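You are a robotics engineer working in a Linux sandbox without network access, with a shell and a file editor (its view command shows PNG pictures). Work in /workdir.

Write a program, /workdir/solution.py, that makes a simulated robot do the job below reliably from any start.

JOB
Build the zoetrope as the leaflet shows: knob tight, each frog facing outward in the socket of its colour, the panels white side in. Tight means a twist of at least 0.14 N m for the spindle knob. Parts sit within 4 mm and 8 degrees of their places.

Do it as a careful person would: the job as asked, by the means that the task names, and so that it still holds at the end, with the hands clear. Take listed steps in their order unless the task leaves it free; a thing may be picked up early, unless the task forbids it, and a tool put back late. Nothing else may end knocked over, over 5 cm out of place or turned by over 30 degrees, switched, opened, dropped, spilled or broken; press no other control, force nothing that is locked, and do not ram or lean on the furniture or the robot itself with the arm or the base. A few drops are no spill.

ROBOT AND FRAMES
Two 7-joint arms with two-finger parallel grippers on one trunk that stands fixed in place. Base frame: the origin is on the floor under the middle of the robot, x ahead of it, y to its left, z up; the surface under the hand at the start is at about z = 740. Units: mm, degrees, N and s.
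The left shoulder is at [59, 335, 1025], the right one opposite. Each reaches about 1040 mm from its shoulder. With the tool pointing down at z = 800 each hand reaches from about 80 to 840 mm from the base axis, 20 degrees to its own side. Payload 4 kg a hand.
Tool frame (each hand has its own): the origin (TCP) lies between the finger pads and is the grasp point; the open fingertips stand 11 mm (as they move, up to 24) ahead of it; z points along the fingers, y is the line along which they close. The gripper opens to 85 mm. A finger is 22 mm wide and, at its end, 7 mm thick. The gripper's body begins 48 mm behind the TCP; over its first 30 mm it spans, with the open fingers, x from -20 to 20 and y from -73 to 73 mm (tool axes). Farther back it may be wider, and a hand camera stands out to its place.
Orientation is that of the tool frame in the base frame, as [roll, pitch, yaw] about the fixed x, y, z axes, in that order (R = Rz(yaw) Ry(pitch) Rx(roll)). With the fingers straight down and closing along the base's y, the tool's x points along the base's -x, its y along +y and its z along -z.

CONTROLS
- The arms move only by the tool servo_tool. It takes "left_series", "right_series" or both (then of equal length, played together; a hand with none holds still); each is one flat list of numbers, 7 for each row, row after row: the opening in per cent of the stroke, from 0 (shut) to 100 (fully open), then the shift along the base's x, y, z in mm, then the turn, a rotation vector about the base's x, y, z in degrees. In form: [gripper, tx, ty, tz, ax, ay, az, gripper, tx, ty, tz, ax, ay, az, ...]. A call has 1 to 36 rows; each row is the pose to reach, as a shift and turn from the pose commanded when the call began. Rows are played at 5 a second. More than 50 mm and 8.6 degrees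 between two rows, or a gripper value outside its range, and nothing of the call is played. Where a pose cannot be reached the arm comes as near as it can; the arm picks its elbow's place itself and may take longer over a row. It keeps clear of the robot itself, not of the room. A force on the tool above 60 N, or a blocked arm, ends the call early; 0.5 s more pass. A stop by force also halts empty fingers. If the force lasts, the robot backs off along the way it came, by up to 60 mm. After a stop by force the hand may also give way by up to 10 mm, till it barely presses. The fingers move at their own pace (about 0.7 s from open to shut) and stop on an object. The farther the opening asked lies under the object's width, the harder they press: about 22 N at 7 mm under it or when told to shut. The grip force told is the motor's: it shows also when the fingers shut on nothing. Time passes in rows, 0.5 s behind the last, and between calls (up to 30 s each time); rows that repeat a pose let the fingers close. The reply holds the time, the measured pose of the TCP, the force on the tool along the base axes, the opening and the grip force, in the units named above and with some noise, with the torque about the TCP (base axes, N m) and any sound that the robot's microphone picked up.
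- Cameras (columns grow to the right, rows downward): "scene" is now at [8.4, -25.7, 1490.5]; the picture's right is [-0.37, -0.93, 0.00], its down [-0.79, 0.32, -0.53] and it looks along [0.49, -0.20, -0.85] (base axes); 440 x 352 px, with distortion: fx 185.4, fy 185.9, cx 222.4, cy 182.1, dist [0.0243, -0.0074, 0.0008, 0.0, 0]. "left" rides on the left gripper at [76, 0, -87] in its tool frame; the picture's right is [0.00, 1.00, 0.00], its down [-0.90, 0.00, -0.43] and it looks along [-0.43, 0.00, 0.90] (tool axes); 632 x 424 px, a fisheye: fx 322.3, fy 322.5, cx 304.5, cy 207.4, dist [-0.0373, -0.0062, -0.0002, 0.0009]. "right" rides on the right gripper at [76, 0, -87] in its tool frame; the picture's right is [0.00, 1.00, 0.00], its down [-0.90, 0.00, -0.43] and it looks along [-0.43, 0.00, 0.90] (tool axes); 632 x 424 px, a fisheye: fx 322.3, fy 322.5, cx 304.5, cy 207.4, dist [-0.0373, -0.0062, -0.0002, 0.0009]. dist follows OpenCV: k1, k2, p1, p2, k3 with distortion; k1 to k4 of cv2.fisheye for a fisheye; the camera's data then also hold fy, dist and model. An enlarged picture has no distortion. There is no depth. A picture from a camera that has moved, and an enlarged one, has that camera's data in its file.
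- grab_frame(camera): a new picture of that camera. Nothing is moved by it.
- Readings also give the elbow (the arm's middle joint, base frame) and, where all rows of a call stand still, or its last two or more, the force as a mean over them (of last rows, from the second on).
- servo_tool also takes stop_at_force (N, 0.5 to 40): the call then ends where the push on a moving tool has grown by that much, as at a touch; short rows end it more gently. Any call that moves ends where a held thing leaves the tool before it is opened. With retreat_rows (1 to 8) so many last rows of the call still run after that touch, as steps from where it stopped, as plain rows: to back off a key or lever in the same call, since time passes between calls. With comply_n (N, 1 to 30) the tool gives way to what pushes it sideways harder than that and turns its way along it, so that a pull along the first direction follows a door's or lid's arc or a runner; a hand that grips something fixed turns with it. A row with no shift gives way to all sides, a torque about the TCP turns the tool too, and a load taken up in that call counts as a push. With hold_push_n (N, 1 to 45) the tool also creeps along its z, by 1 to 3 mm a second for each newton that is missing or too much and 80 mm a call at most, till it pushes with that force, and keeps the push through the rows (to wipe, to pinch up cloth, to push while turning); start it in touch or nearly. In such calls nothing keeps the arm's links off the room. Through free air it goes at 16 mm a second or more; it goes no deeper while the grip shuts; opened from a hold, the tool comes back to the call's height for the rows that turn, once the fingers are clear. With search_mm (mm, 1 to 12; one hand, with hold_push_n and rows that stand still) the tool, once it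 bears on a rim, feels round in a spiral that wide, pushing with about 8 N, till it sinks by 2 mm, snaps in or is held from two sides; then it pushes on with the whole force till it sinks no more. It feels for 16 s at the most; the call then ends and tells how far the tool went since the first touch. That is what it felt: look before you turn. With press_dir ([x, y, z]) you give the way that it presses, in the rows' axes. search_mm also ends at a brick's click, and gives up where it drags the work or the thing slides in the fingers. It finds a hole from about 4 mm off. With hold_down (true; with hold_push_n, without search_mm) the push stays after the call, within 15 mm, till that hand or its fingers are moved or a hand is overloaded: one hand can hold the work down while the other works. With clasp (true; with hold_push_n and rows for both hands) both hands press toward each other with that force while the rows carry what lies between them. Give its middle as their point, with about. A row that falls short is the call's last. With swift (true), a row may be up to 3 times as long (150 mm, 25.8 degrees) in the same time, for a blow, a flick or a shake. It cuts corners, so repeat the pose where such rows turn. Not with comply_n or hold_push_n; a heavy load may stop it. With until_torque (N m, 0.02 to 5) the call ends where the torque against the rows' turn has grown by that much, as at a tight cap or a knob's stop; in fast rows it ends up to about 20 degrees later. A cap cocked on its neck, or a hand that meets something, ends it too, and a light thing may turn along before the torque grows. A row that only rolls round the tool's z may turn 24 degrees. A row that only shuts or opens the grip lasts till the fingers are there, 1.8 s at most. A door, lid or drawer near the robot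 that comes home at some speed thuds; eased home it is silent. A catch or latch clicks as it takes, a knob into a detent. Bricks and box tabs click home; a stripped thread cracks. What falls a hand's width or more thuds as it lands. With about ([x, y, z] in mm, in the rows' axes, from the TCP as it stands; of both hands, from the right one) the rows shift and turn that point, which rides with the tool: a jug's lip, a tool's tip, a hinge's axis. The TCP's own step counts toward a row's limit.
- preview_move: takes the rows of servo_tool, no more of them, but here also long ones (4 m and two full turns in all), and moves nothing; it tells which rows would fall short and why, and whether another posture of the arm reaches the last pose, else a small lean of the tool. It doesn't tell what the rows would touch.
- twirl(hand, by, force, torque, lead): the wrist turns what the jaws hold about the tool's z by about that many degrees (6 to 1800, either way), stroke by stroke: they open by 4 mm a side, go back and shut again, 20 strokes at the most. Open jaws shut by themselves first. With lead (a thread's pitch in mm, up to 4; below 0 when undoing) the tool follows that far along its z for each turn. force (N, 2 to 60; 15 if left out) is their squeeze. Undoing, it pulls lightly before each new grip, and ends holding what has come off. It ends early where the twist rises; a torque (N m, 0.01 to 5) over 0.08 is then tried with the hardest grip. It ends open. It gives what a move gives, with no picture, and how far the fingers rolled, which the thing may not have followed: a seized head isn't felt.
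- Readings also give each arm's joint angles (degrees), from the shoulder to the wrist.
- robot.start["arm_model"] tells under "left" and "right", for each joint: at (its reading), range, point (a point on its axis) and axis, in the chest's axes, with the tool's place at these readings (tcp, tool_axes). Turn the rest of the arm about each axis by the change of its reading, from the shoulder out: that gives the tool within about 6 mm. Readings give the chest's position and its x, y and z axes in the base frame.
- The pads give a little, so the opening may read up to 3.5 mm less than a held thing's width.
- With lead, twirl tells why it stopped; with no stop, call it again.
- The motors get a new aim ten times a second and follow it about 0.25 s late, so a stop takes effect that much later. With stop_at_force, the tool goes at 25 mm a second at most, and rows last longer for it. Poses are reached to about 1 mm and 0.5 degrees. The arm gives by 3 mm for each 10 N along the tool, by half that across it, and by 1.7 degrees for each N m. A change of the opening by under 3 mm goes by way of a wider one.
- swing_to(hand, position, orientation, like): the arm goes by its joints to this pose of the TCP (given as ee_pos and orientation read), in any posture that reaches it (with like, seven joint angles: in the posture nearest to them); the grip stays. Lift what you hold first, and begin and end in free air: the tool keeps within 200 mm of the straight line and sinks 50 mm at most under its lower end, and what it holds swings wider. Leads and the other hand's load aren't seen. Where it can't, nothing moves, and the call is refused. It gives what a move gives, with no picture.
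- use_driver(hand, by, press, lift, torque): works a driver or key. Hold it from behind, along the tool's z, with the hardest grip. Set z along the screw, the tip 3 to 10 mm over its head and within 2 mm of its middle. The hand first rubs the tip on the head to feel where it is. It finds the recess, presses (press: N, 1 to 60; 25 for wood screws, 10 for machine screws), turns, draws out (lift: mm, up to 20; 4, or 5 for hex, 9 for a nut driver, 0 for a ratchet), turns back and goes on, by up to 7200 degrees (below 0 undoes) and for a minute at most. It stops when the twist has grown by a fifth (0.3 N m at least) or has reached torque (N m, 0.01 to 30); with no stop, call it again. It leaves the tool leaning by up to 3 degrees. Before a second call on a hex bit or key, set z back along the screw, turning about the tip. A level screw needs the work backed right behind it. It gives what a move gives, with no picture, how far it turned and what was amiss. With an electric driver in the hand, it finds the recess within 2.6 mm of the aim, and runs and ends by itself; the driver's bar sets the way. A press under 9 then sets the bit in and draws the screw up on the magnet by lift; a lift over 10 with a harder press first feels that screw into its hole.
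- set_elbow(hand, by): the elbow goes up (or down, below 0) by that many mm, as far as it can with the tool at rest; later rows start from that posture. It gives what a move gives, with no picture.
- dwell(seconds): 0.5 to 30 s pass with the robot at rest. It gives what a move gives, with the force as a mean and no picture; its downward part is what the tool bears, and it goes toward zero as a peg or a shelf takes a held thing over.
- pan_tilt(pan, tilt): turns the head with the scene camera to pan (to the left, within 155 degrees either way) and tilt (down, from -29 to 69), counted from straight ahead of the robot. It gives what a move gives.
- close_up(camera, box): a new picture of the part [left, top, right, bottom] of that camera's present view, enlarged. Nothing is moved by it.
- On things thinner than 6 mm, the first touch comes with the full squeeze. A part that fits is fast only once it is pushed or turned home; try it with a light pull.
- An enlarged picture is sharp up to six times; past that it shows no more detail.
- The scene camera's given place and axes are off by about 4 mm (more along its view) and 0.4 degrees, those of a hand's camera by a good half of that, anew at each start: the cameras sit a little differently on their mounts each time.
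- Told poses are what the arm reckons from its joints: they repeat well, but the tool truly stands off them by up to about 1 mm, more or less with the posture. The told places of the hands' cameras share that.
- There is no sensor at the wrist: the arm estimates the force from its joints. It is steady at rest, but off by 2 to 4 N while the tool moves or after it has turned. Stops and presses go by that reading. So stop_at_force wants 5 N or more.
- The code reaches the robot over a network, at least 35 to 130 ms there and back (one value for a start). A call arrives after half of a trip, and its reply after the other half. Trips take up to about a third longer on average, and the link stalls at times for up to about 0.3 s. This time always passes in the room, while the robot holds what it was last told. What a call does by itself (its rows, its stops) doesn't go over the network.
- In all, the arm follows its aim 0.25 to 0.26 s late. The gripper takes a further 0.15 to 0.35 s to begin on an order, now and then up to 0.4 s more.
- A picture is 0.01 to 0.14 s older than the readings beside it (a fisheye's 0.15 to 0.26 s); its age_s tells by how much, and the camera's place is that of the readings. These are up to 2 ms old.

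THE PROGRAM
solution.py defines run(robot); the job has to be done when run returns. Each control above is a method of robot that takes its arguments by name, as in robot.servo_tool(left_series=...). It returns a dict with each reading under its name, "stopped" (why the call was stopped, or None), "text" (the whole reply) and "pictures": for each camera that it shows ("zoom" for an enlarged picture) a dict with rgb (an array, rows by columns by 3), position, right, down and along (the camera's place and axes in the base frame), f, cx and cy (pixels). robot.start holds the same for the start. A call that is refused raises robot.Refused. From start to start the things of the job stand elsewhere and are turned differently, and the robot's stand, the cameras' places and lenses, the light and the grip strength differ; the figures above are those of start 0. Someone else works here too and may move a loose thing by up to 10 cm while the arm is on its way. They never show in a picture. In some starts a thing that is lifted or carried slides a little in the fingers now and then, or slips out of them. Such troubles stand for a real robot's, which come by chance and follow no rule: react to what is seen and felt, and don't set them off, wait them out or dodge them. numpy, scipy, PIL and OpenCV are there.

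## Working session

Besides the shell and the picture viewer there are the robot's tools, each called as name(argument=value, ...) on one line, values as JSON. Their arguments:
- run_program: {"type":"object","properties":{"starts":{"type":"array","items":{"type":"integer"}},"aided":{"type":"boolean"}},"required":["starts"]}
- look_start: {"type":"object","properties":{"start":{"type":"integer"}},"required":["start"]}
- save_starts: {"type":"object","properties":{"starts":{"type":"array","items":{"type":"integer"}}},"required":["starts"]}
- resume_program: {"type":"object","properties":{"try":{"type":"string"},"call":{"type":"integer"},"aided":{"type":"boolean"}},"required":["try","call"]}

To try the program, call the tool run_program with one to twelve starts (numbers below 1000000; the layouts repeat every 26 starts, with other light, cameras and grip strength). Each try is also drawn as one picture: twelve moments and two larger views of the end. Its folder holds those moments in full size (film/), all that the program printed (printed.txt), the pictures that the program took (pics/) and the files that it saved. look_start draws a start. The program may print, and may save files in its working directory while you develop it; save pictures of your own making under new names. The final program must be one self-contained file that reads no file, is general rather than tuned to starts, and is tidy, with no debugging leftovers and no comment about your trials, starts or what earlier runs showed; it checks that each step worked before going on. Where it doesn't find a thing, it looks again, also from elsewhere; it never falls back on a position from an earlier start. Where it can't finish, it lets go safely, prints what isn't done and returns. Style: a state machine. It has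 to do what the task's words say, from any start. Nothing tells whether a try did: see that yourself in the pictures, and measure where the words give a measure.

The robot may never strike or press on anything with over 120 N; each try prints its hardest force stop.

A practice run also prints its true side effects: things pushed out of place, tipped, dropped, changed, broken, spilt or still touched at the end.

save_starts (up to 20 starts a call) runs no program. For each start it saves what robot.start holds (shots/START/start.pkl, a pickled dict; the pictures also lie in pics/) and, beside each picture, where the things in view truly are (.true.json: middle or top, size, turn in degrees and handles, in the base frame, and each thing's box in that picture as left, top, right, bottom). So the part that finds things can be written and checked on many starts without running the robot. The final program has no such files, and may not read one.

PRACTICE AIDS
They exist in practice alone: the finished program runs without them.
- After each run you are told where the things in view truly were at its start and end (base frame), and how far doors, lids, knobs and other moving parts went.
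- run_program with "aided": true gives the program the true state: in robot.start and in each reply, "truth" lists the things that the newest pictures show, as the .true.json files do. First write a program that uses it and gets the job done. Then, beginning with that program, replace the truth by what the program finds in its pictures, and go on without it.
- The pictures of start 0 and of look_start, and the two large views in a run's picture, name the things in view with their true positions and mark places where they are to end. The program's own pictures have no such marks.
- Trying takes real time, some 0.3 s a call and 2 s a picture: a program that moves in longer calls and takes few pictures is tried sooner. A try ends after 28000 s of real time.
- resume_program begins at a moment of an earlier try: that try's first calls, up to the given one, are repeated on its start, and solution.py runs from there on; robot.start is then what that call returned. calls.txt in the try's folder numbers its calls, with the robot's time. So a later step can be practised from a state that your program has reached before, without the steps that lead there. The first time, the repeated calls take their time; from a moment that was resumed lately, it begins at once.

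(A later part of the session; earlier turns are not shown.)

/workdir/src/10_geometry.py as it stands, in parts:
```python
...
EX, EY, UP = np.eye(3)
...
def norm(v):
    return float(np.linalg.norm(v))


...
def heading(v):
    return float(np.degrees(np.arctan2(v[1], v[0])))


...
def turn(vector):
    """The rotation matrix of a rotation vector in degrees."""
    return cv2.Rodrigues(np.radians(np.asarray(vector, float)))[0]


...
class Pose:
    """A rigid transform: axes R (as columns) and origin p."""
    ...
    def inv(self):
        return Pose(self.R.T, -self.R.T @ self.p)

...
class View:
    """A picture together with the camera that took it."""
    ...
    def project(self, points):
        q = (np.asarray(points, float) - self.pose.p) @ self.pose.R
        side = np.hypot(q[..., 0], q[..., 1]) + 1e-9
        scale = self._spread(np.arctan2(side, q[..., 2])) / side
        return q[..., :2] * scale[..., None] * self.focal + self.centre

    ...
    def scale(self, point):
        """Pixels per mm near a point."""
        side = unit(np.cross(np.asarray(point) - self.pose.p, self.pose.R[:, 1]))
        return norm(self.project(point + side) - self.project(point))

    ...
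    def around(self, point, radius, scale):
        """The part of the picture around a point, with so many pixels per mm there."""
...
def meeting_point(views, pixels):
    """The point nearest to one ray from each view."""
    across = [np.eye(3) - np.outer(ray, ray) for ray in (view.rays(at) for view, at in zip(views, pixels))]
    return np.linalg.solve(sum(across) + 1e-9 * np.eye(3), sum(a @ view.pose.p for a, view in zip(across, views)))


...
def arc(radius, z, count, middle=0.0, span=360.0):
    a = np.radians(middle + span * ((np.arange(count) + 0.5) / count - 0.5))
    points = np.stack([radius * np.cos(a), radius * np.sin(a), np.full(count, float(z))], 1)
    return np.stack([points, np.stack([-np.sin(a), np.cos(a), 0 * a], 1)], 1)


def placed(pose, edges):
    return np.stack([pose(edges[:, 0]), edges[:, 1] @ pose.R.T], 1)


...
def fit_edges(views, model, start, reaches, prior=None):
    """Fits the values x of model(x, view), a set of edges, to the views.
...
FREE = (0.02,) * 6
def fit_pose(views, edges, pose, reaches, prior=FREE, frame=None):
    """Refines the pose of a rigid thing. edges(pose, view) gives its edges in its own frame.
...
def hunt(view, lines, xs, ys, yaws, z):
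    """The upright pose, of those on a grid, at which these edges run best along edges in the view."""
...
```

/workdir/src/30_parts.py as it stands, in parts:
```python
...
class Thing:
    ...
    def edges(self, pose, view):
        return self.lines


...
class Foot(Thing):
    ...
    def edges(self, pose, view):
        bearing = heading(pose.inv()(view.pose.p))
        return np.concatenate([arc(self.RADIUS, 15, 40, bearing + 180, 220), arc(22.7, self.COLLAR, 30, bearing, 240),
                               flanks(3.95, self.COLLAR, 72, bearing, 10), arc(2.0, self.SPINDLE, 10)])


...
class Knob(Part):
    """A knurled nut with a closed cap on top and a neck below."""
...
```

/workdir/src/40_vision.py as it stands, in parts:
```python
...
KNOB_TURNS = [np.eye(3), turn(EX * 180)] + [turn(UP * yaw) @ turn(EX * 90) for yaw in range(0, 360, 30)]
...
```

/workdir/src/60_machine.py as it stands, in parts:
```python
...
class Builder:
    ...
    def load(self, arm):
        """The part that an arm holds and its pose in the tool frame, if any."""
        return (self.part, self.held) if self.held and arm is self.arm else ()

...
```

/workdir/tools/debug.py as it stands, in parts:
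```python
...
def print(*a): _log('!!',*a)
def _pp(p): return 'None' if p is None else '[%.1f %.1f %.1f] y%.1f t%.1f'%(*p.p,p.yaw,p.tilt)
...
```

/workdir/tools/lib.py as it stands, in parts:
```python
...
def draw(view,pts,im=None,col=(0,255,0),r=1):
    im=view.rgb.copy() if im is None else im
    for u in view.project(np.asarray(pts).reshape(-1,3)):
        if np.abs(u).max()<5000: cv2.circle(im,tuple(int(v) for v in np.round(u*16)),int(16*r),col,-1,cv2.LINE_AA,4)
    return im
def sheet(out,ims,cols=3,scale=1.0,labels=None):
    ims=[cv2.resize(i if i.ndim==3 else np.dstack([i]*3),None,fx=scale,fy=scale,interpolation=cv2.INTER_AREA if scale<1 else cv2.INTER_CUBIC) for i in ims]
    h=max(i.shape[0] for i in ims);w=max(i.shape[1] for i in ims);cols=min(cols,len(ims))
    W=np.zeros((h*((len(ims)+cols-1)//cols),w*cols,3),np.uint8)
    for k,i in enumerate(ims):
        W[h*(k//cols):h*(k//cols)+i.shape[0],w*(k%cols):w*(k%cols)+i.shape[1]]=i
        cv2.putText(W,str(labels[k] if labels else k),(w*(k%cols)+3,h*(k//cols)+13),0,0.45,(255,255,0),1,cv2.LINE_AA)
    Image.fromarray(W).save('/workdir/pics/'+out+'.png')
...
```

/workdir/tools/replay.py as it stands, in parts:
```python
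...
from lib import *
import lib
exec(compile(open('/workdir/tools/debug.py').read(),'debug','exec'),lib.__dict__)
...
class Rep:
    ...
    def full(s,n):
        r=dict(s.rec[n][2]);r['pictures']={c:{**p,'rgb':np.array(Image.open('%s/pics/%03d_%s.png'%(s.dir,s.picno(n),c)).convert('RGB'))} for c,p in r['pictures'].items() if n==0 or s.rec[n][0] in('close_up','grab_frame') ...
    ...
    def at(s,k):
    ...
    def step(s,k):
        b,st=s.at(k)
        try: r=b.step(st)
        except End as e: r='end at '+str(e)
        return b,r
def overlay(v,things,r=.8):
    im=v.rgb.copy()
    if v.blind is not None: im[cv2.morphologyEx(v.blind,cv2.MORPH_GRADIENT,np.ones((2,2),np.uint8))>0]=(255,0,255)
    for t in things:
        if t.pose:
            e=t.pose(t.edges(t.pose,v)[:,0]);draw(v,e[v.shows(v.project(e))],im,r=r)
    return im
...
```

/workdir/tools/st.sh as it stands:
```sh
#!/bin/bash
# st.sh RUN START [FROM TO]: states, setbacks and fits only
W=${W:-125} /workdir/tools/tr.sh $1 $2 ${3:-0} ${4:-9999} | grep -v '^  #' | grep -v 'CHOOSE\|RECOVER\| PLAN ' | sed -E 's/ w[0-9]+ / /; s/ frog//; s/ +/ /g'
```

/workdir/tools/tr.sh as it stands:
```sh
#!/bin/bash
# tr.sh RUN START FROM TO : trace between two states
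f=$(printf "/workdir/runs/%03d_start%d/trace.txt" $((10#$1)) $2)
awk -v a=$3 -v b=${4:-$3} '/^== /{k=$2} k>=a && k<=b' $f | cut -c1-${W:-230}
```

View /workdir/pics/a.png

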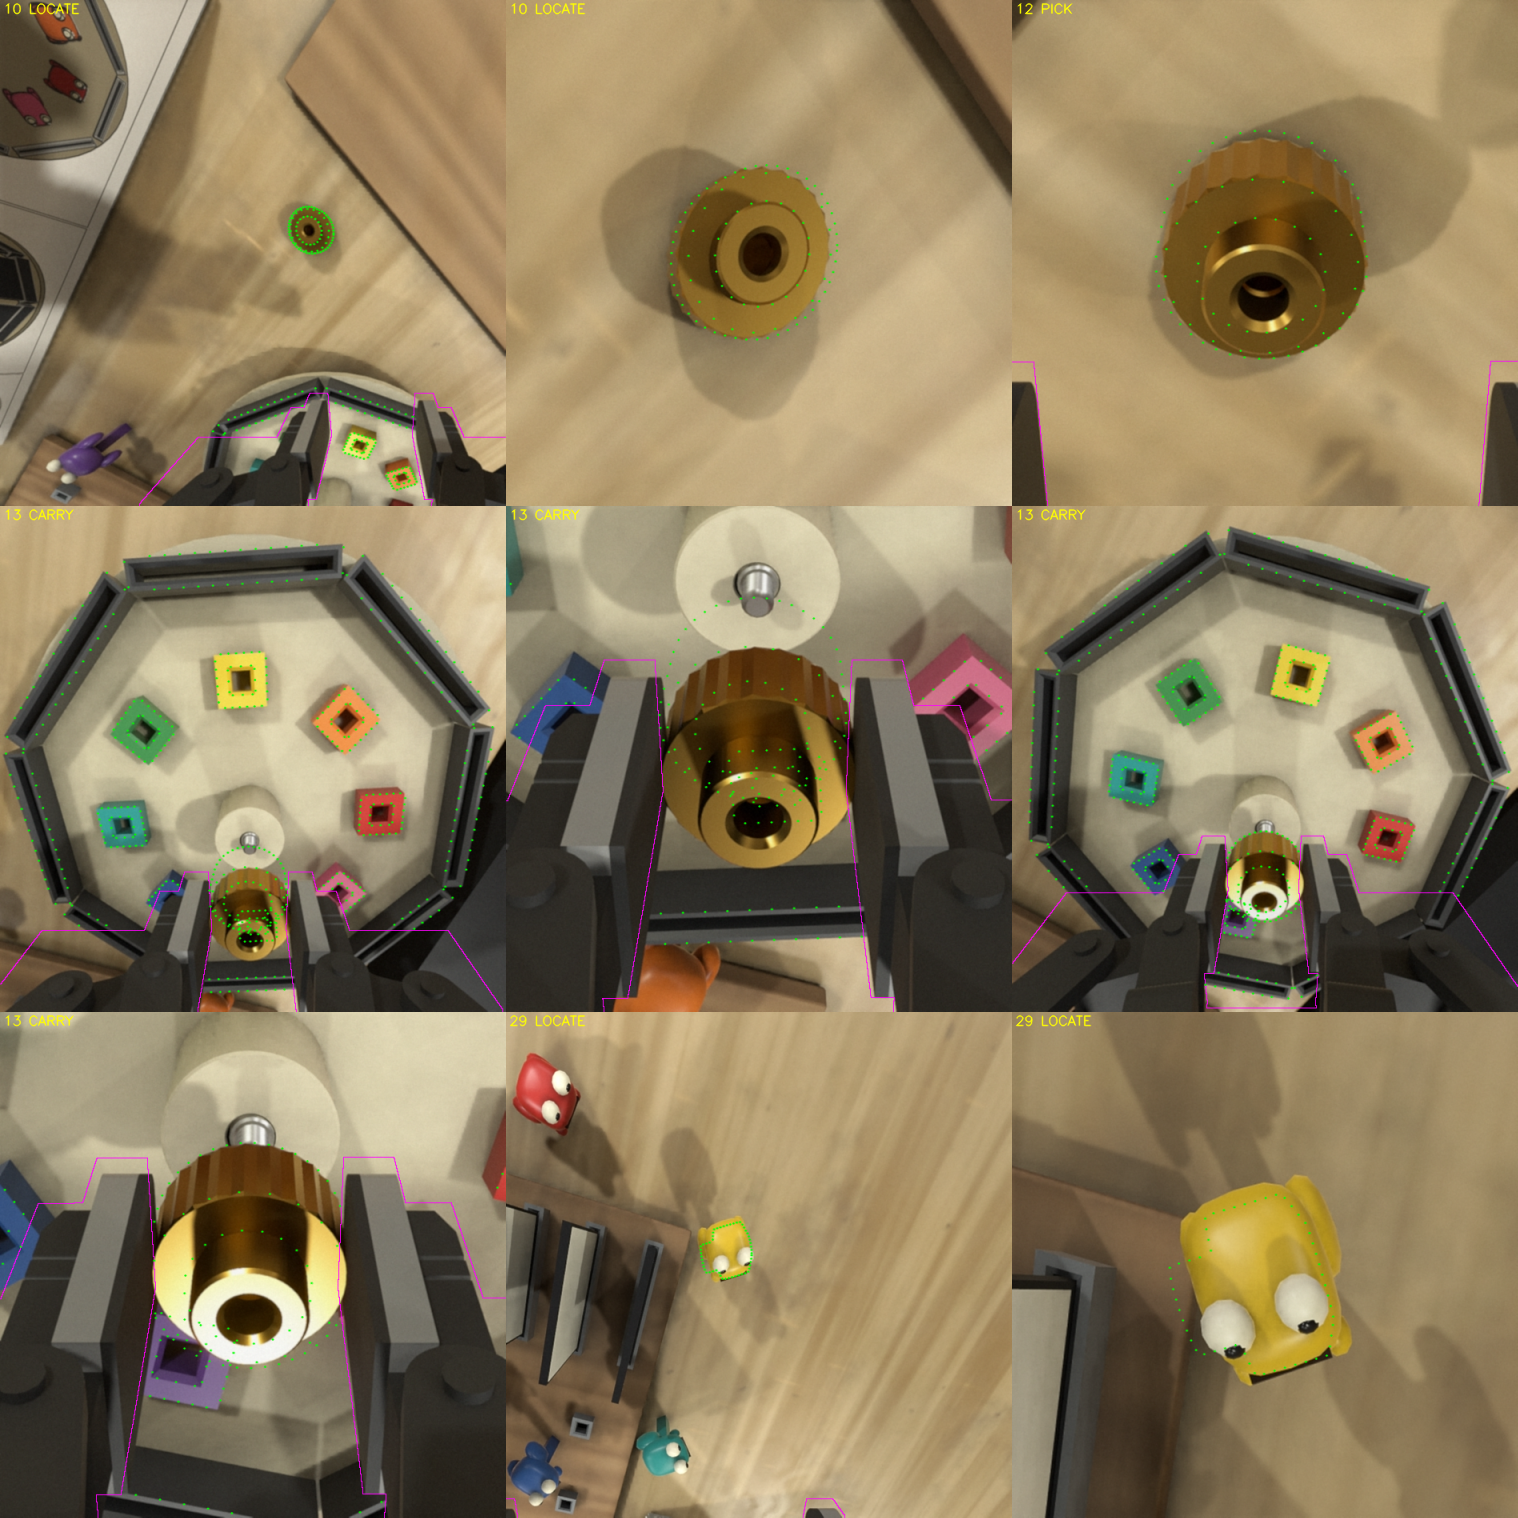

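```bash
cd /workdir/tools && cat > k4.py <<'E'
from replay import *
import lib
R=Rep(20,16);b,r=R.step(10)
views=R.views[-2:];knob=b.scene.knob
b,_=R.at(10);knob=b.scene.knob;point=knob.place
views=[view.around(point, 45, float(np.clip(view.scale(point), 2.0, 4.0))) for view in views]
print([v.scale(point) for v in views])
rim = arc(15, 0, 40);centres=[]
for view in views:
    facing = Pose(view.pose.R, view.pose.p + norm(point - view.pose.p) * view.pose.R[:, 2])
    x, y, z = facing.p
    found = hunt(view, placed(Pose(facing.R), rim), x + np.arange(-25, 25), y + np.arange(-25, 25), [0], z)
    centres.append(view.project(found.p))
middle=meeting_point(views,centres);print(middle)
ims=[];lb=[]
for axes in KNOB_TURNS[:2]:
  for m in (middle,np.r_[middle[:2],749.5]):
    pose,share=fit_pose(views, knob.edges, Pose(axes, m - axes @ knob.middle), (3, 2, 1), FREE[:5]+(30,))
    print(_pp(pose),share);knob.pose=pose
    ims+=[cv2.resize(overlay(v,[knob],.6),(360,360)) for v in views];lb+=['%.2f'%share]*2
sheet('a',ims,4,1,lb)
E
sed -i 's/^import lib$/import lib\nfrom replay import _pp/' k4.py; python3 k4.py
```

```text
[2.0000000000000426, 4.0]
[ 485.8 -387.5  750.1]
[486.7 -387.1 734.7] y-0.0 t3.4 0.5632183908045977
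[486.7 -387.1 734.6] y-0.0 t3.1 0.5747126436781609
[486.3 -387.7 766.6] y0.0 t178.8 0.6190476190476191
[486.2 -387.6 766.5] y-0.0 t179.1 0.6190476190476191
```

View /workdir/pics/a.png

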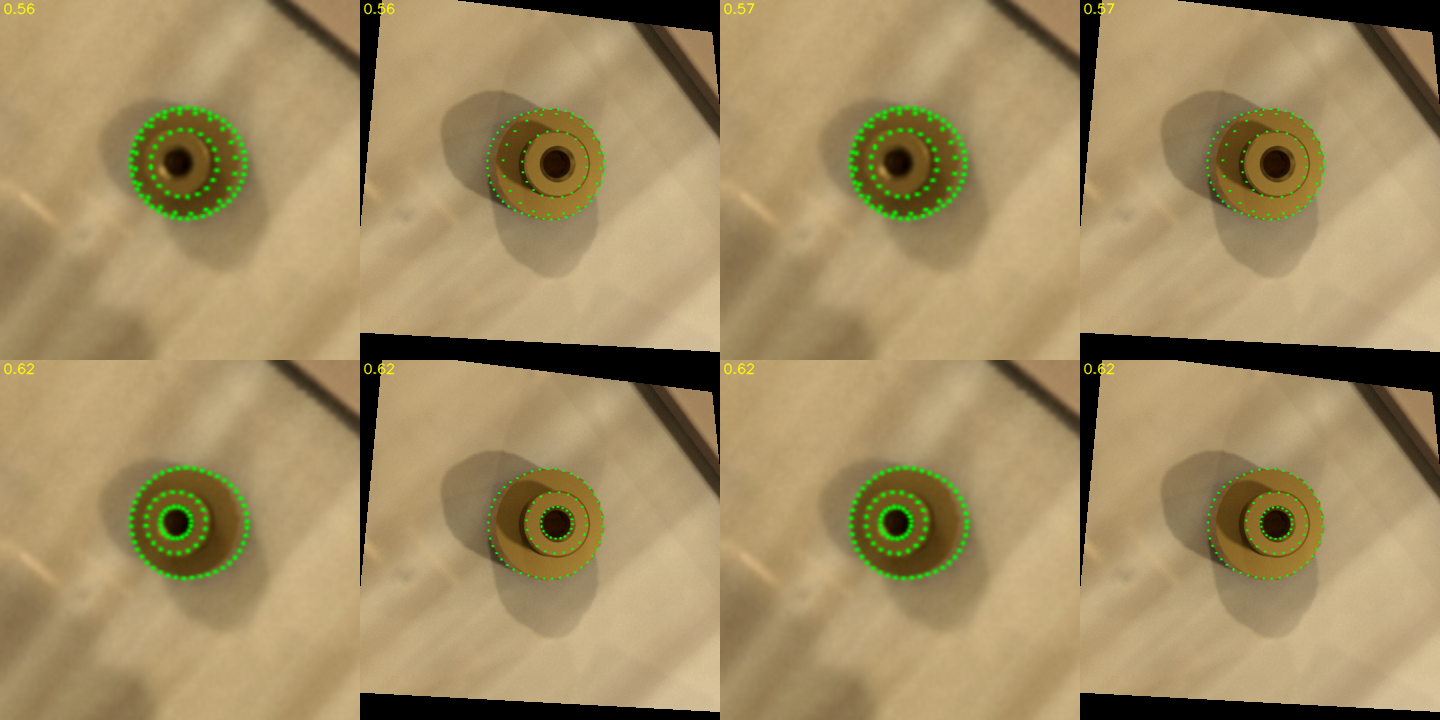

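```bash
cd /workdir/tools && ls -d ../runs/*/ | sed 's/.*runs.//' | tr '\n' ' ' | cut -c1-1500; cat > k5.py <<'E'
from replay import *
from replay import _pp
import re
data=[]
for d in sorted(glob.glob('/workdir/runs/0*/rec.pkl')):
    run,start=map(int,re.findall(r'(\d+)_start(\d+)',d)[0])
    if run<16: continue
    try: R=Rep(run,start)
    except Exception as e: print(d,e);continue
    for k,(name,n,sn) in enumerate(R.snaps):
        if sn['part']=='knob' and name in('LOCATE','PICK','CARRY','INSERT','TIGHTEN','RELEASE'):
            n2=R.snaps[k+1][1] if k+1<len(R.snaps) else len(R.rec)-1
            pics=[i for i in range(n+1,n2+1) if R.rec[i][0]=='close_up']
            after=R.snaps[k+1][2]['things']['knob'][0] if k+1<len(R.snaps) else None
            for i in pics:
                cam=R.rec[i][1]['camera']
                last=[x[2] for x in R.rec[:i] if isinstance(x[2],dict) and cam+'_ee_pos' in x[2] and x[0] not in('close_up','grab_frame','preview_move')][-1]
                data.append(dict(run=run,start=start,k=k,name=name,i=i,pic=R.full(i)['pictures']['zoom'],err=sn['cams'][cam],before=sn['things']['knob'][0],after=after,
                  tool=(last[cam+'_orientation'],last[cam+'_ee_pos'],last[cam+'_grip_width'])))
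pickle.dump(data,open('/tmp/knobs.pkl','wb'));print(len(data))
import collections;print(collections.Counter((d['run'],d['start']) for d in data))
sel=[d for d in data if d['name']=='PICK']
sheet('a',[d['pic']['rgb'] for d in sel][:24],6,.4,['%d/%d'%(d['run'],d['start']) for d in sel])
E
python3 k5.py
```

```text
002_start1/ 004_start1/ 005_start1/ 006_start8/ 007_start8/ 008_start0/ 008_start1/ 008_start5/ 008_start9/ 009_start8/ 010_start8/ 011_start8/ 012_start8/ 013_start8/ 014_start27/ 014_start30/ 014_start31/ 014_start36/ 014_start38/ 014_start40/ 014_start41/ 014_start42/ 014_start44/ 014_start46/ 014_start49/ 014_start50/ 015_start16/ 016_start34/ 016_start8/ 017_start8/ 018_start8/ 019_start0/ 019_start1/ 019_start16/ 019_start20/ 019_start3/ 019_start5/ 020_start0/ 020_start1/ 020_start15/ 020_start16/ 020_start20/ 020_start24/ 020_start4/ 020_start5/ 
203
Counter({(20, 16): 19, (20, 1): 16, (20, 24): 16, (20, 5): 16, (16, 8): 15, (19, 20): 15, (20, 20): 15, (19, 0): 14, (19, 5): 14, (20, 0): 13, (20, 15): 13, (20, 4): 13, (16, 34): 12, (19, 3): 12})
```

View /workdir/pics/a.png

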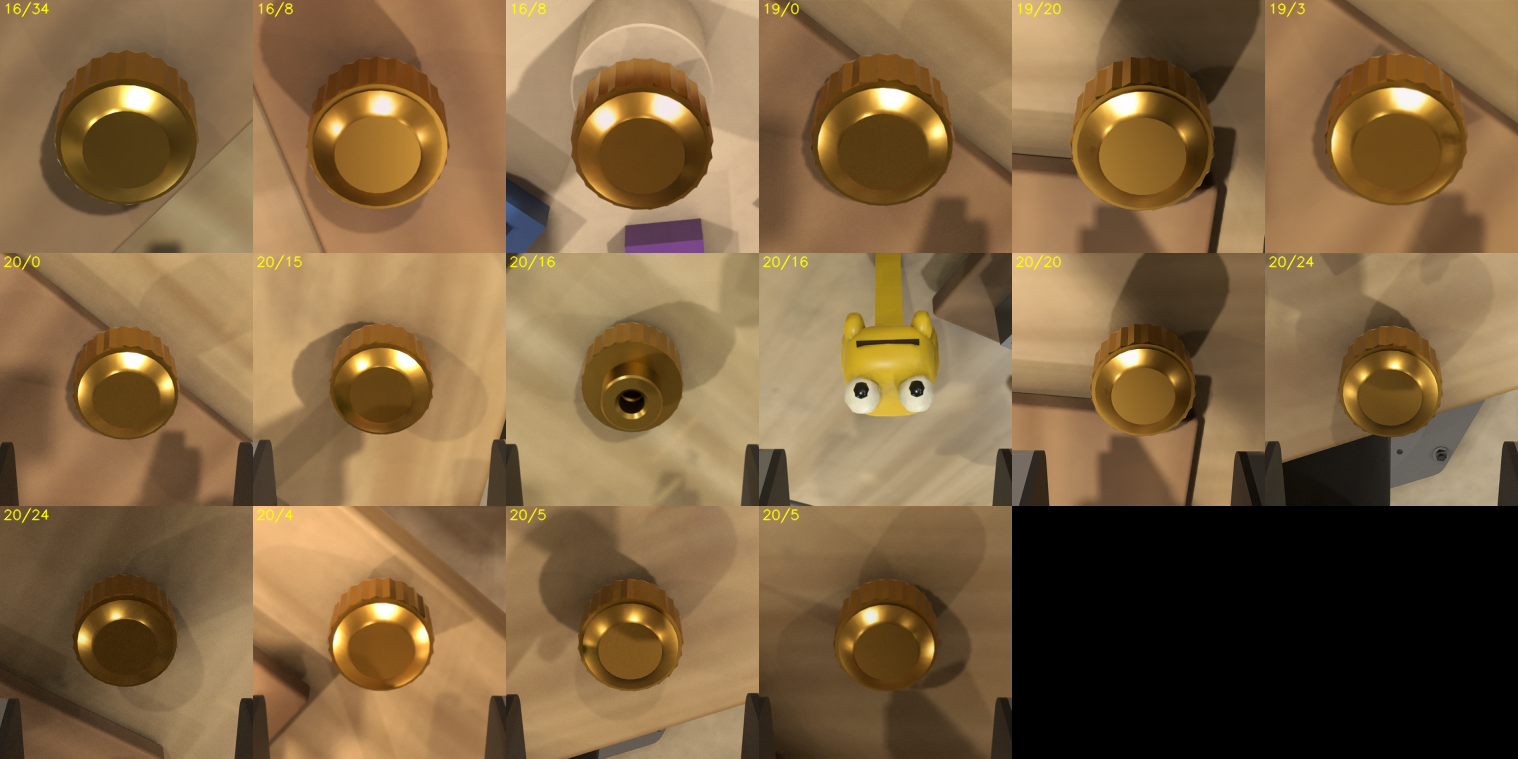

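```bash
cd /workdir/tools && cat > k6.py <<'E'
from lib import *
import collections
data=pickle.load(open('/tmp/knobs.pkl','rb'))
V=lambda d:View(d['pic'],Pose(*d['err']))
groups=[]
for j,d in enumerate(data):
    if d['name']=='PICK' and j>1 and data[j-1]['name']=='LOCATE': groups.append(data[j-2:j+1])
knob=Knob();ims=[]
for g in groups:
    pose=Pose(*g[2]['before'])
    if pose.tilt>20 or pose.p[2]>800: continue
    views=[V(d) for d in g];down=g[0]['start']==16
    ground=740 if pose.p[2]<746 else 751
    pose=Pose(turn(EX*180),(*pose.p[:2],766)) if down else Pose(p=(*pose.p[:2],ground))
    pose,m=fit_pose(views,knob.edges,pose,(3,2,1,.6),(0,0,0,30,30,30))
    out=[]
    rings=[(8.2,26),(12.7,23.5)] if not down else [(7.3,0),(7.9,.6),(4.2,0),(3.2,1),(13.7,9.5),(8,9.5)]
    for r,z in rings:
        x,s=fit_edges(views[1:],lambda x,v:placed(pose,arc(x[0],x[1],60)),(r,z),(.5,.4));out.append('%.2f %.2f (%.2f)'%(*x,s))
    v=views[2];b=heading(pose.inv()(v.pose.p))
    for r,z,bb in ((13.7,9.5,b+180*down),(13.7,23.3,b+180*(not down))):
        x,s=fit_edges(views[2:],lambda x,v:placed(pose,arc(x[0],x[1],90,bb,170)),(r,z),(1.5,1));out.append('| %.2f %.2f (%.2f)'%(*x,s))
    print(g[0]['run'],g[0]['start'],'z%.1f'%(pose.p[2]-ground),'m%.2f'%m,*out)
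    if down or len(ims)<1:
        a=v.around(pose(knob.middle),22,14);ims.append(draw(a,pose(knob.edges(pose,a)[:,0]),r=1.5))
sheet('a',ims,2)
E
python3 k6.py
```

```text
16 34 z0.9 m0.84 8.20 26.59 (0.95) 12.46 24.36 (0.93) | 13.82 10.91 (0.92) | 13.45 23.49 (0.74)
16 8 z-0.7 m0.79 8.28 26.38 (0.92) 12.56 24.11 (0.94) | 13.95 10.49 (0.86) | 13.85 21.78 (0.81)
19 0 z0.7 m0.78 8.22 26.43 (0.88) 12.45 24.14 (0.97) | 13.80 10.47 (0.83) | 13.09 24.04 (0.87)
19 20 z0.3 m0.80 8.20 26.32 (0.63) 12.55 24.10 (0.85) | 13.79 10.02 (0.88) | 13.61 23.21 (0.92)
19 3 z0.7 m0.75 8.26 26.47 (0.62) 12.50 24.10 (0.73) | 14.13 11.16 (0.74) | 13.55 22.96 (0.72)
20 0 z0.0 m0.80 8.30 26.43 (0.73) 12.44 24.24 (0.89) | 14.01 11.18 (0.81) | 13.50 23.47 (0.92)
20 15 z0.1 m0.74 8.22 26.18 (0.73) 12.64 24.11 (0.73) | 13.80 9.85 (0.86) | 13.50 23.17 (0.94)
20 16 z27.7 m0.66 7.39 -0.61 (0.89) 7.83 0.16 (0.95) 4.29 -0.68 (0.93) 3.37 1.19 (0.90) 13.54 8.69 (0.96) 7.96 9.04 (0.44) | 13.35 8.26 (1.00) | 13.65 21.33 (0.90)
20 20 z-0.5 m0.54 8.00 25.66 (0.42) 12.81 23.75 (0.65) | 12.86 8.29 (0.43) | 13.66 23.31 (0.61)
20 24 z0.3 m0.70 8.20 26.42 (0.71) 12.64 23.90 (0.72) | 13.76 10.20 (0.94) | 13.19 24.12 (0.76)
20 24 z0.1 m0.82 8.24 26.15 (0.79) 12.51 24.00 (0.84) | 13.79 10.01 (0.93) | 13.64 23.01 (1.00)
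20 4 z-0.2 m0.67 8.32 26.24 (0.78) 12.51 23.80 (0.77) | 13.77 10.26 (0.73) | 13.47 23.37 (0.67)
20 5 z2.4 m0.69 8.27 26.19 (0.82) 12.60 23.94 (0.79) | 13.63 10.59 (0.96) | 13.53 23.46 (1.00)
20 5 z1.3 m0.57 8.51 25.95 (0.74) 12.41 24.31 (0.88) | 13.72 10.39 (0.92) | 12.09 25.87 (0.96)
```

View /workdir/pics/a.png

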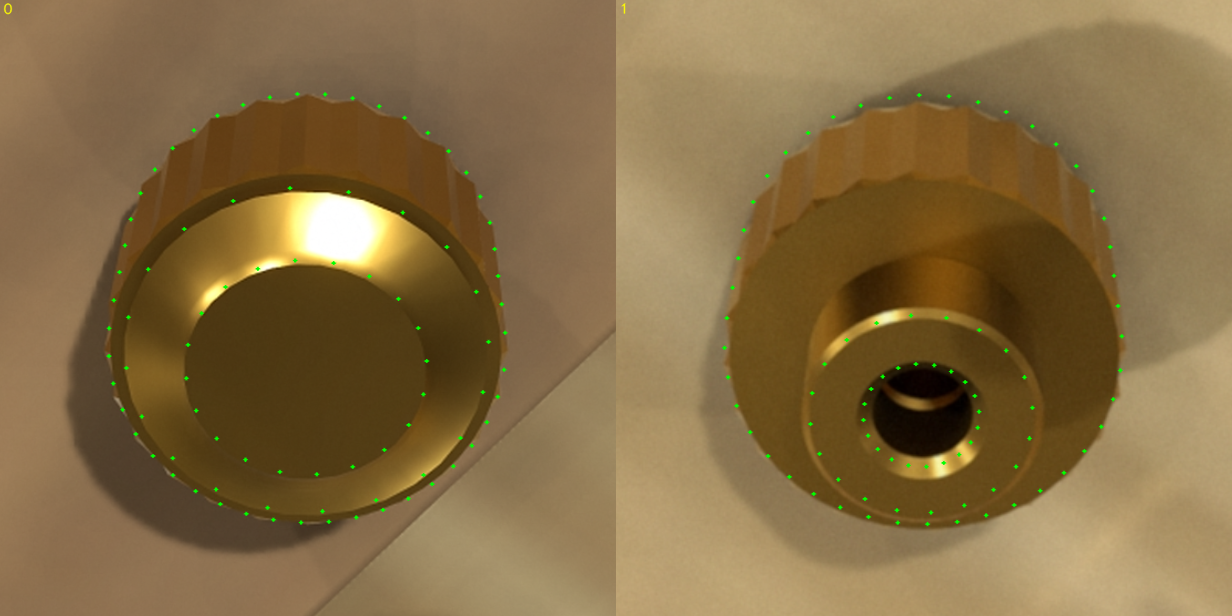

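```bash
cd /workdir/tools && ./st.sh 20 1 | sed -n 6,75p
```

```text
== 1 SURVEY right t20.9 
 find_fixture m0.50 [764.6 -82.8 740.0] y-2.6 t0.0
 find_fixture m0.77 [575.3 -91.4 740.0] y-0.0 t0.0
 find_fixture m0.47 [554.7 313.4 740.0] y0.0 t0.0
 find_fixture m0.61 [571.0 -93.7 740.0] y-0.0 t0.0
 find_fixture m0.70 [548.5 -402.2 740.0] y-2.3 t0.0
== 3 LOCATE teal left t58.4 [588.5 58.4 752.2] y-88.0 t98.8 m0.79 
== 5 PICK teal left t80.8 [590.6 63.7 755.4] y-85.6 t91.7 m0.91 c35.2 stNone spin0.0
 refit m0.95 d[-0.8 -0.3 0.1] r[-0. 0.3 -0.1] tip [-0.8 -0.2 0.4]
== 6 SET_ASIDE teal left t113.5 [591.4 63.5 755.0] y-85.6 t91.4 m0.91 
== 8 LOCATE yellow left t125.4 [602.0 -65.3 776.7] y25.8 t115.0 m0.87 
!! locate: the yellow is not where it was
== 11 LOCATE yellow left t142.8 [640.5 -67.9 805.6] y39.2 t146.1 m0.57 
!! locate: the yellow is not where it was
== 14 LOCATE platter right t160.8 [573.1 -411.8 751.0] y178.5 t0.0 m0.00 
== 16 PICK platter right t170.0 [580.2 -413.5 751.5] y177.8 t0.3 m0.81 c0.5 stNone spin0.0
 refit m0.87 d[-1.2 -0.2 0.6] r[ 0.2 0.4 -0. ] tip [-1.1 -0.3 0.6]
== 17 CARRY platter right t198.5 [580.3 -414.6 751.0] y177.8 t0.2 m0.81 
 refit m0.91 d[-0.1 -0.3 0. ] r[-0.1 -0.1 0. ] tip [-0.1 -0.3 0. ]
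 refit m0.92 d[0.1 0.1 0.2] r[-0.1 0. -0. ] tip [0.1 0.2 0.2]
== 18 INSERT platter right t205.8 [571.4 -93.8 835.4] y177.8 t0.3 m0.81 c0.0 stNone spin0.0
 refit m0.91 d[-0.1 -0.2 -0.3] r[-0.7 -1.9 -0.2] tip [-0.8 0.1 -0.3]
!! insert: the platter ended 48 mm above its seat
== 20 SET_ASIDE platter right t213.8 [572.4 -93.9 819.7] y178.1 t2.3 m0.81 
 refit m0.87 d[ 0.2 -0.3 0.2] r[ 0. -0. 0.1] tip [ 0.2 -0.3 0.2]
== 22 LOCATE yellow right t226.4 [664.1 -98.6 779.0] y3.0 t117.4 m0.75 
!! locate: the yellow is not where it was
== 25 LOCATE yellow right t241.6 [657.7 -62.2 802.6] y-53.4 t151.5 m0.54 
!! locate: the yellow is not where it was
== 28 LOCATE knob right t252.1 [653.7 -79.9 757.8] y-152.1 t94.1 m0.44 
!! locate: the knob is not where it was
== 31 LOCATE knob right t263.3 [645.4 -53.8 756.9] y54.4 t89.5 m0.39 
!! locate: the knob is not where it was
== 34 LOCATE knob right t274.1 [657.5 -82.8 756.3] y-174.1 t90.3 m0.40 
!! locate: the knob is not where it was
== 37 LOCATE yellow right t283.8 [672.0 -65.1 789.7] y-169.9 t140.8 m0.62 
!! locate: the yellow is not where it was
== 40 LOCATE yellow right t295.8 [647.7 -67.4 805.8] y72.4 t155.8 m0.62 
!! locate: the yellow is not where it was
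== 43 LOCATE yellow right t308.1 [667.6 -85.0 794.9] y113.6 t151.0 m0.60 
!! locate: the yellow is not where it was
== 46 LOCATE yellow right t319.9 [649.2 -88.6 798.3] y73.4 t154.5 m0.60 
!! locate: the yellow is not where it was
== 49 LOCATE knob right t331.6 [652.6 -80.5 756.9] y-147.2 t93.8 m0.50 
!! locate: the knob is not where it was
== 52 LOCATE knob right t342.7 [673.1 -54.7 757.2] y-60.8 t86.8 m0.39 
!! locate: the knob is not where it was
== 55 LOCATE knob right t352.1 [656.9 -76.1 757.5] y-32.2 t90.4 m0.47 
!! locate: the knob is not where it was
== 58 LOCATE knob right t363.1 [647.7 -47.4 757.5] y28.6 t83.1 m0.49 
!! locate: the knob is not where it was
== 61 LOCATE knob right t371.3 [642.4 -73.8 756.6] y122.0 t87.8 m0.40 
!! locate: the knob is not where it was
== 64 LOCATE platter right t382.9 [478.2 -351.8 750.9] y178.3 t0.1 m0.81 
 find_fixture m0.58 [653.7 -76.1 740.0] y0.0 t0.0
== 66 PICK platter right t390.6 [478.6 -351.0 752.2] y178.3 t0.6 m0.73 c0.5 stNone spin0.0
 refit m0.58 d[-0.6 -0.3 0.6] r[ 0.3 -0.7 0.1] tip [-0.8 -0.4 0.6]
== 67 CARRY platter right t406.6 [477.8 -351.6 751.5] y178.2 t0.6 m0.73 
 refit m0.89 d[-0.5 -0.4 0.6] r[-0.4 0.2 0.3] tip [-0.4 -0.2 0.6]
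 refit m0.90 d[ 0.1 0.2 -0.3] r[-0. -0.1 0. ] tip [ 0.1 0.2 -0.3]
== 68 INSERT platter right t415.0 [653.9 -76.1 836.3] y177.8 t0.2 m0.73 c0.0 stNone spin0.0
 refit m0.89 d[0.1 0.1 0.5] r[-0.1 0.3 0. ] tip [0.2 0.2 0.5]
== 69 RELEASE platter right t422.9 [653.7 -76.3 771.8] y178.2 t0.2 m0.73 
 refit m0.87 d[-0.1 -0. 0.7] r[0.2 0.1 0. ] tip [-0. -0.1 0.7]
== 71 INSPECT right t428.4 
== 73 FINISH right t431.9 
!! Not done: knob, red, orange frog, yellow frog, green frog, teal frog, blue frog, purple frog, pink frog, panel 1, pan
```

```bash
cd /workdir/tools && cat > pics.py <<'E'
"""pics.py RUN START SNAP... : shows the raw pictures of some states (env S=scale, C=cols)"""
from replay import *
R=Rep(int(sys.argv[1]),int(sys.argv[2]));ims=[];lb=[]
for k in map(int,sys.argv[3:]):
    n,n2=R.snaps[k][1],(R.snaps[k+1][1] if k+1<len(R.snaps) else len(R.rec)-1)
    for i in range(n+1,n2+1):
        if R.rec[i][0]=='close_up': ims.append(R.full(i)['pictures']['zoom']['rgb']);lb.append('%d %s #%d'%(k,R.snaps[k][0],i))
sheet('a',ims,int(os.environ.get('C',4)),float(os.environ.get('S',.5)),lb)
E
C=5 S=.45 python3 pics.py 20 1 1 8 22
```

```text
(no output)
```

View /workdir/pics/a.png

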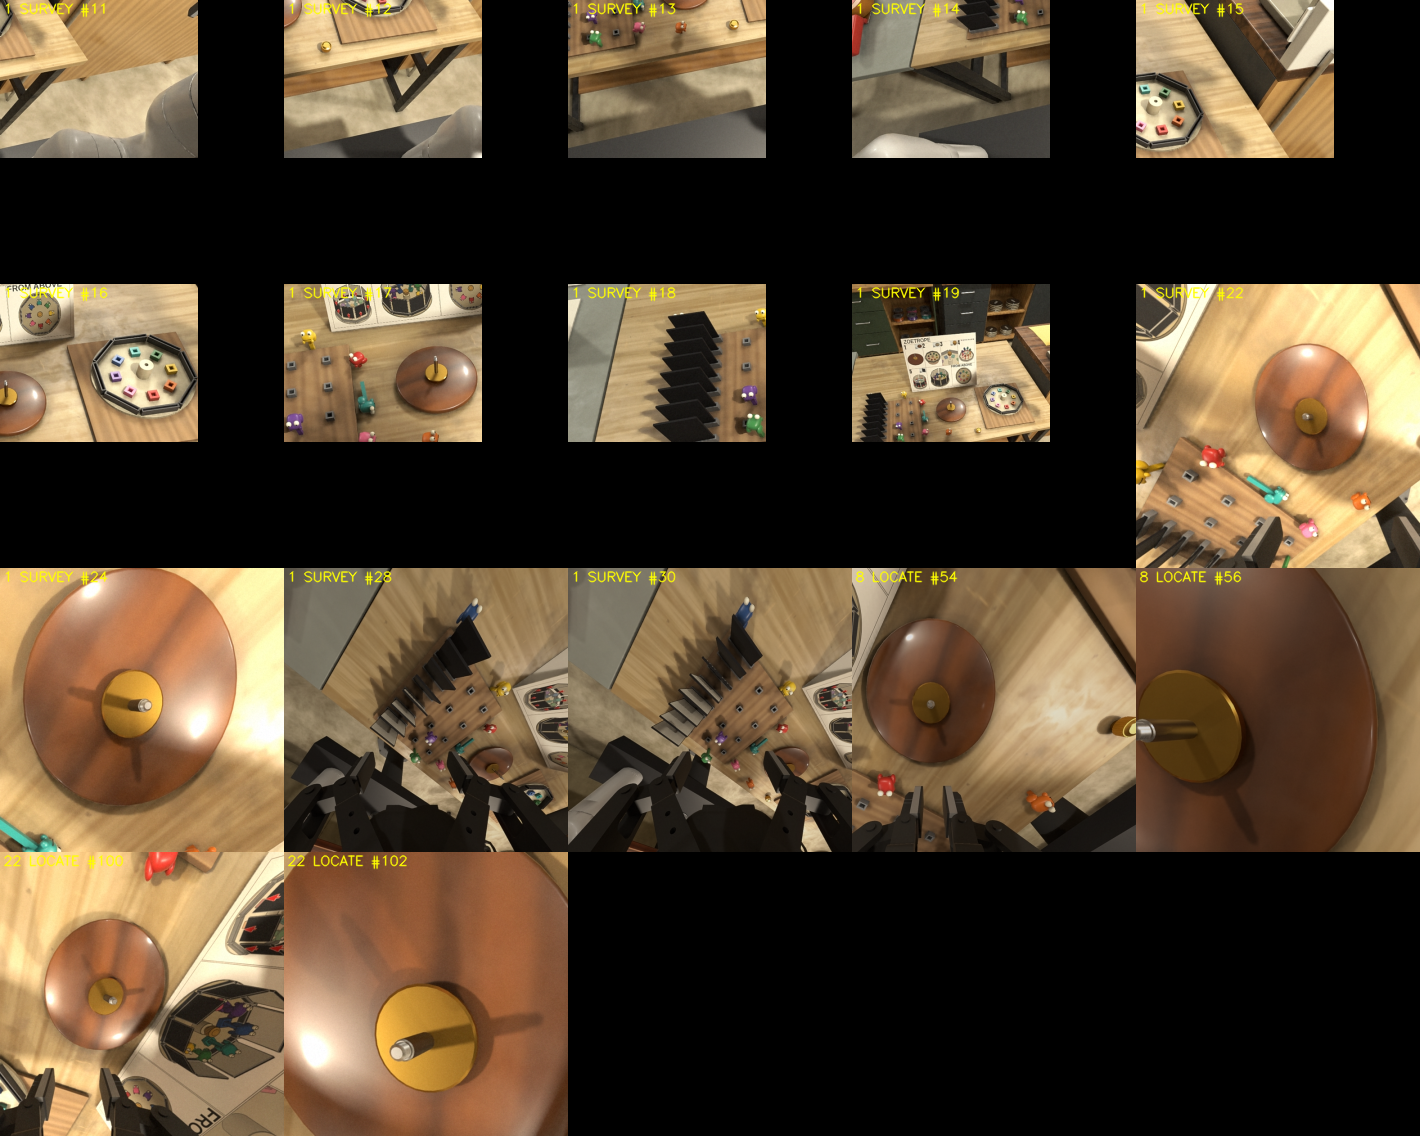

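```bash
cd /workdir/tools && W=200 ./tr.sh 20 16 31 34 | head -30; W=200 ./tr.sh 20 16 46 46 | head; cat ../runs/020_start16/printed.txt | cut -c1-600; ls ../runs/020_start16
```

```text
== 31 PICK knob left t259.9 w544 [568.4 199.1 793.5] y119.8 t94.2 m0.44 c67.4 stNone spin0.0
  #153 t267.6 servo l [597.3,179.9,889.7] [-178.2,24.3,-55.7] F[0.2,0.8,-2.0] T-0.08 w85.2 q[16,58,-20,48,29,97,23]  
  #154 t269.0 servo l [596.5,181.1,856.7] [179.8,25.0,-60.2] F[0.7,0.3,-2.4] T0.05 w85.2 q[15,61,-22,49,31,94,25]  
  #155 t271.1 servo l [596.5,181.0,856.8] [179.8,25.0,-60.2] F[0.8,0.3,-2.5] T0.0 w41.2 q[15,60,-22,49,31,94,25]  
  #156 pic left
    refit m0.39 d[ 0.7 -0.3 -0. ] r[-0.   0.  -0.2] tip [ 0.7 -0.3 -0. ]
  #157 t272.6 servo l [593.7,185.5,842.5] [179.8,25.0,-59.8] F[0.4,0.0,-2.3] T0.06 w41.2 q[14,61,-22,52,31,92,24]  
  #158 t274.7 servo l [587.6,197.0,815.8] [-179.9,24.8,-59.6] F[-0.2,0.0,0.7] T-0.01 w41.2 q[13,61,-21,57,31,87,23] {'stop_at_force': 8} 
  #159 t275.9 servo l [586.5,198.6,811.4] [-179.9,25.4,-59.6] F[0.0,0.3,0.2] T-0.04 w41.2 q[13,61,-21,57,31,87,23] {'stop_at_force': 8} 
  #160 t277.8 servo l [586.6,198.5,811.4] [-179.9,25.4,-59.6] F[0.0,0.8,0.4] T-0.1 w23.6 q[13,61,-21,57,31,87,23]  
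  #161 t279.4 servo l [586.7,198.6,831.1] [-179.9,25.4,-59.6] F[1.2,-0.2,-1.2] T-0.06 w23.6 q[13,60,-21,56,31,89,23] {'stop_at_force': 20} 
== 32 SET_ASIDE knob left t279.4 w572 [569.1 198.6 793.5] y120.1 t94.2 m0.44 
  #163 t285.1 servo l [410.5,-52.0,822.0] [-179.8,24.8,-59.6] F[0.0,-0.5,20.5] T0.1 w23.6 q[40,61,-23,55,22,91,-2]  
  #164 t286.0 servo l [411.0,-52.8,820.5] [-179.6,24.7,-59.4] F[2.4,-4.3,37.4] T0.2 w24.0 q[40,62,-23,55,22,91,-2]  
!! set_aside: the left arm fell short by 12 mm and 1 degrees
== 33 RECOVER knob left t286.0 w585 [569.2 198.8 813.2] y120.2 t94.1 m0.44 
  #165 t288.2 servo l [406.0,-46.4,859.7] [179.9,25.7,-59.7] F[0.4,-1.1,-0.8] T-0.09 w24.0 q[40,59,-25,54,21,96,-2]  
  #166 t289.1 servo l [410.8,-53.0,882.9] [-179.7,24.7,-59.5] F[-0.3,-0.8,-1.8] T-0.05 w24.0 q[40,58,-25,51,21,98,-1]  
== 34 SET_ASIDE knob left t289.1 w591 [569.2 198.8 813.2] y120.2 t94.1 m0.44 
  #168 t292.2 servo l [410.1,-50.5,820.3] [-179.6,24.7,-59.4] F[0.0,-1.1,19.8] T0.22 w24.0 q[40,61,-24,56,22,90,-2]  
  #169 t293.2 servo l [411.0,-52.8,819.7] [-179.3,24.0,-59.3] F[1.4,-3.5,36.1] T0.1 w24.0 q[40,61,-24,56,22,90,-2]  
!! set_aside: the left arm fell short by 11 mm and 1 degrees
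== 46 FINISH knob left t328.6 w669 [393.3 -52.4 865.2] y120.3 t93.0 m0.44 
  #195 t329.9 servo l [411.4,-54.7,813.5] [-178.6,20.8,-58.9] F[-0.8,-1.0,-0.6] T0.06 w24.0 q[39,59,-24,61,23,84,-4] {'stop_at_force': 7} {'stopped': 'stopped in row 4 (left hand): the force on the to
  #196 t331.6 servo l [411.6,-54.7,813.5] [-178.6,20.7,-58.9] F[-0.3,-0.8,-1.1] T0.13 w32.8 q[39,59,-24,61,23,84,-4]  
  #197 t333.6 servo l [419.5,-70.4,860.5] [-178.6,20.7,-58.9] F[-1.1,-2.2,0.4] T-0.16 w32.8 q[41,58,-24,53,22,92,-2]  
  #198 t339.2 servo l [270.1,550.0,1110.5] [-179.8,-0.2,45.0] F[-0.2,-0.5,-1.3] T0.13 w32.8 q[-22,-2,22,96,1,85,0]  
!! Not done: knob, red frog, orange frog, yellow frog, green frog, teal frog, blue frog, purple frog, pink frog, panel 1, panel 2, panel 3, panel 4, panel 5, panel 6, panel 7, panel 8.
1 fitted tigh:knob loca:knob loca:knob plan:knob set_:knob set_:knob set_:knob set_:knob set_:knob set_:knob set_:knob
calls.txt
film
film.png
pics
printed.txt
rec.pkl
solution.py
trace.txt
```

```bash
cd /workdir/tools && cat > moves.py <<'E'
"""moves.py RUN START : when things (by the recorded truth) moved that were not being worked on"""
from replay import *
R=Rep(int(sys.argv[1]),int(sys.argv[2]));last={}
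if len(sys.argv)>3: print([x[2]['truth'] for x in R.rec if isinstance(x[2],dict) and 'truth' in x[2]][5]);sys.exit()
E
python3 moves.py 20 16 x | cut -c1-900
```

```text
[{'name': 'zoetrope foot', 'centre': [331.0, -235.0, 781.0], 'size': [176.0, 176.0, 82.0], 'yaw': -165.0, 'tilt': 0, 'foot_top_z': [740.0, 822.0]}, {'name': 'zoetrope platter', 'centre': [356.0, -657.0, 771.0], 'size': [238.0, 238.0, 40.0], 'yaw': -68.0, 'tilt': 0, 'foot_top_z': [751.0, 791.0]}, {'name': 'hopping frog', 'centre': [461.0, 256.0, 761.0], 'size': [29.0, 33.0, 43.0], 'yaw': 75.0, 'tilt': 0, 'foot_top_z': [740.0, 783.0]}, {'name': 'drum panel', 'centre': [272.0, 160.0, 801.0], 'size': [76.0, 4.0, 100.0], 'yaw': -90.0, 'tilt': 0, 'foot_top_z': [751.0, 851.0]}, {'name': 'hopping frog', 'centre': [312.0, -81.0, 767.0], 'size': [29.0, 32.0, 53.0], 'yaw': 161.0, 'tilt': 0, 'foot_top_z': [740.0, 793.0]}, {'name': 'drum panel', 'centre': [310.0, 160.0, 801.0], 'size': [76.0, 4.0, 100.0], 'yaw': -90.0, 'tilt': 0, 'foot_top_z': [751.0, 851.0]}, {'name': 'hopping frog', 'centre': [580.
```

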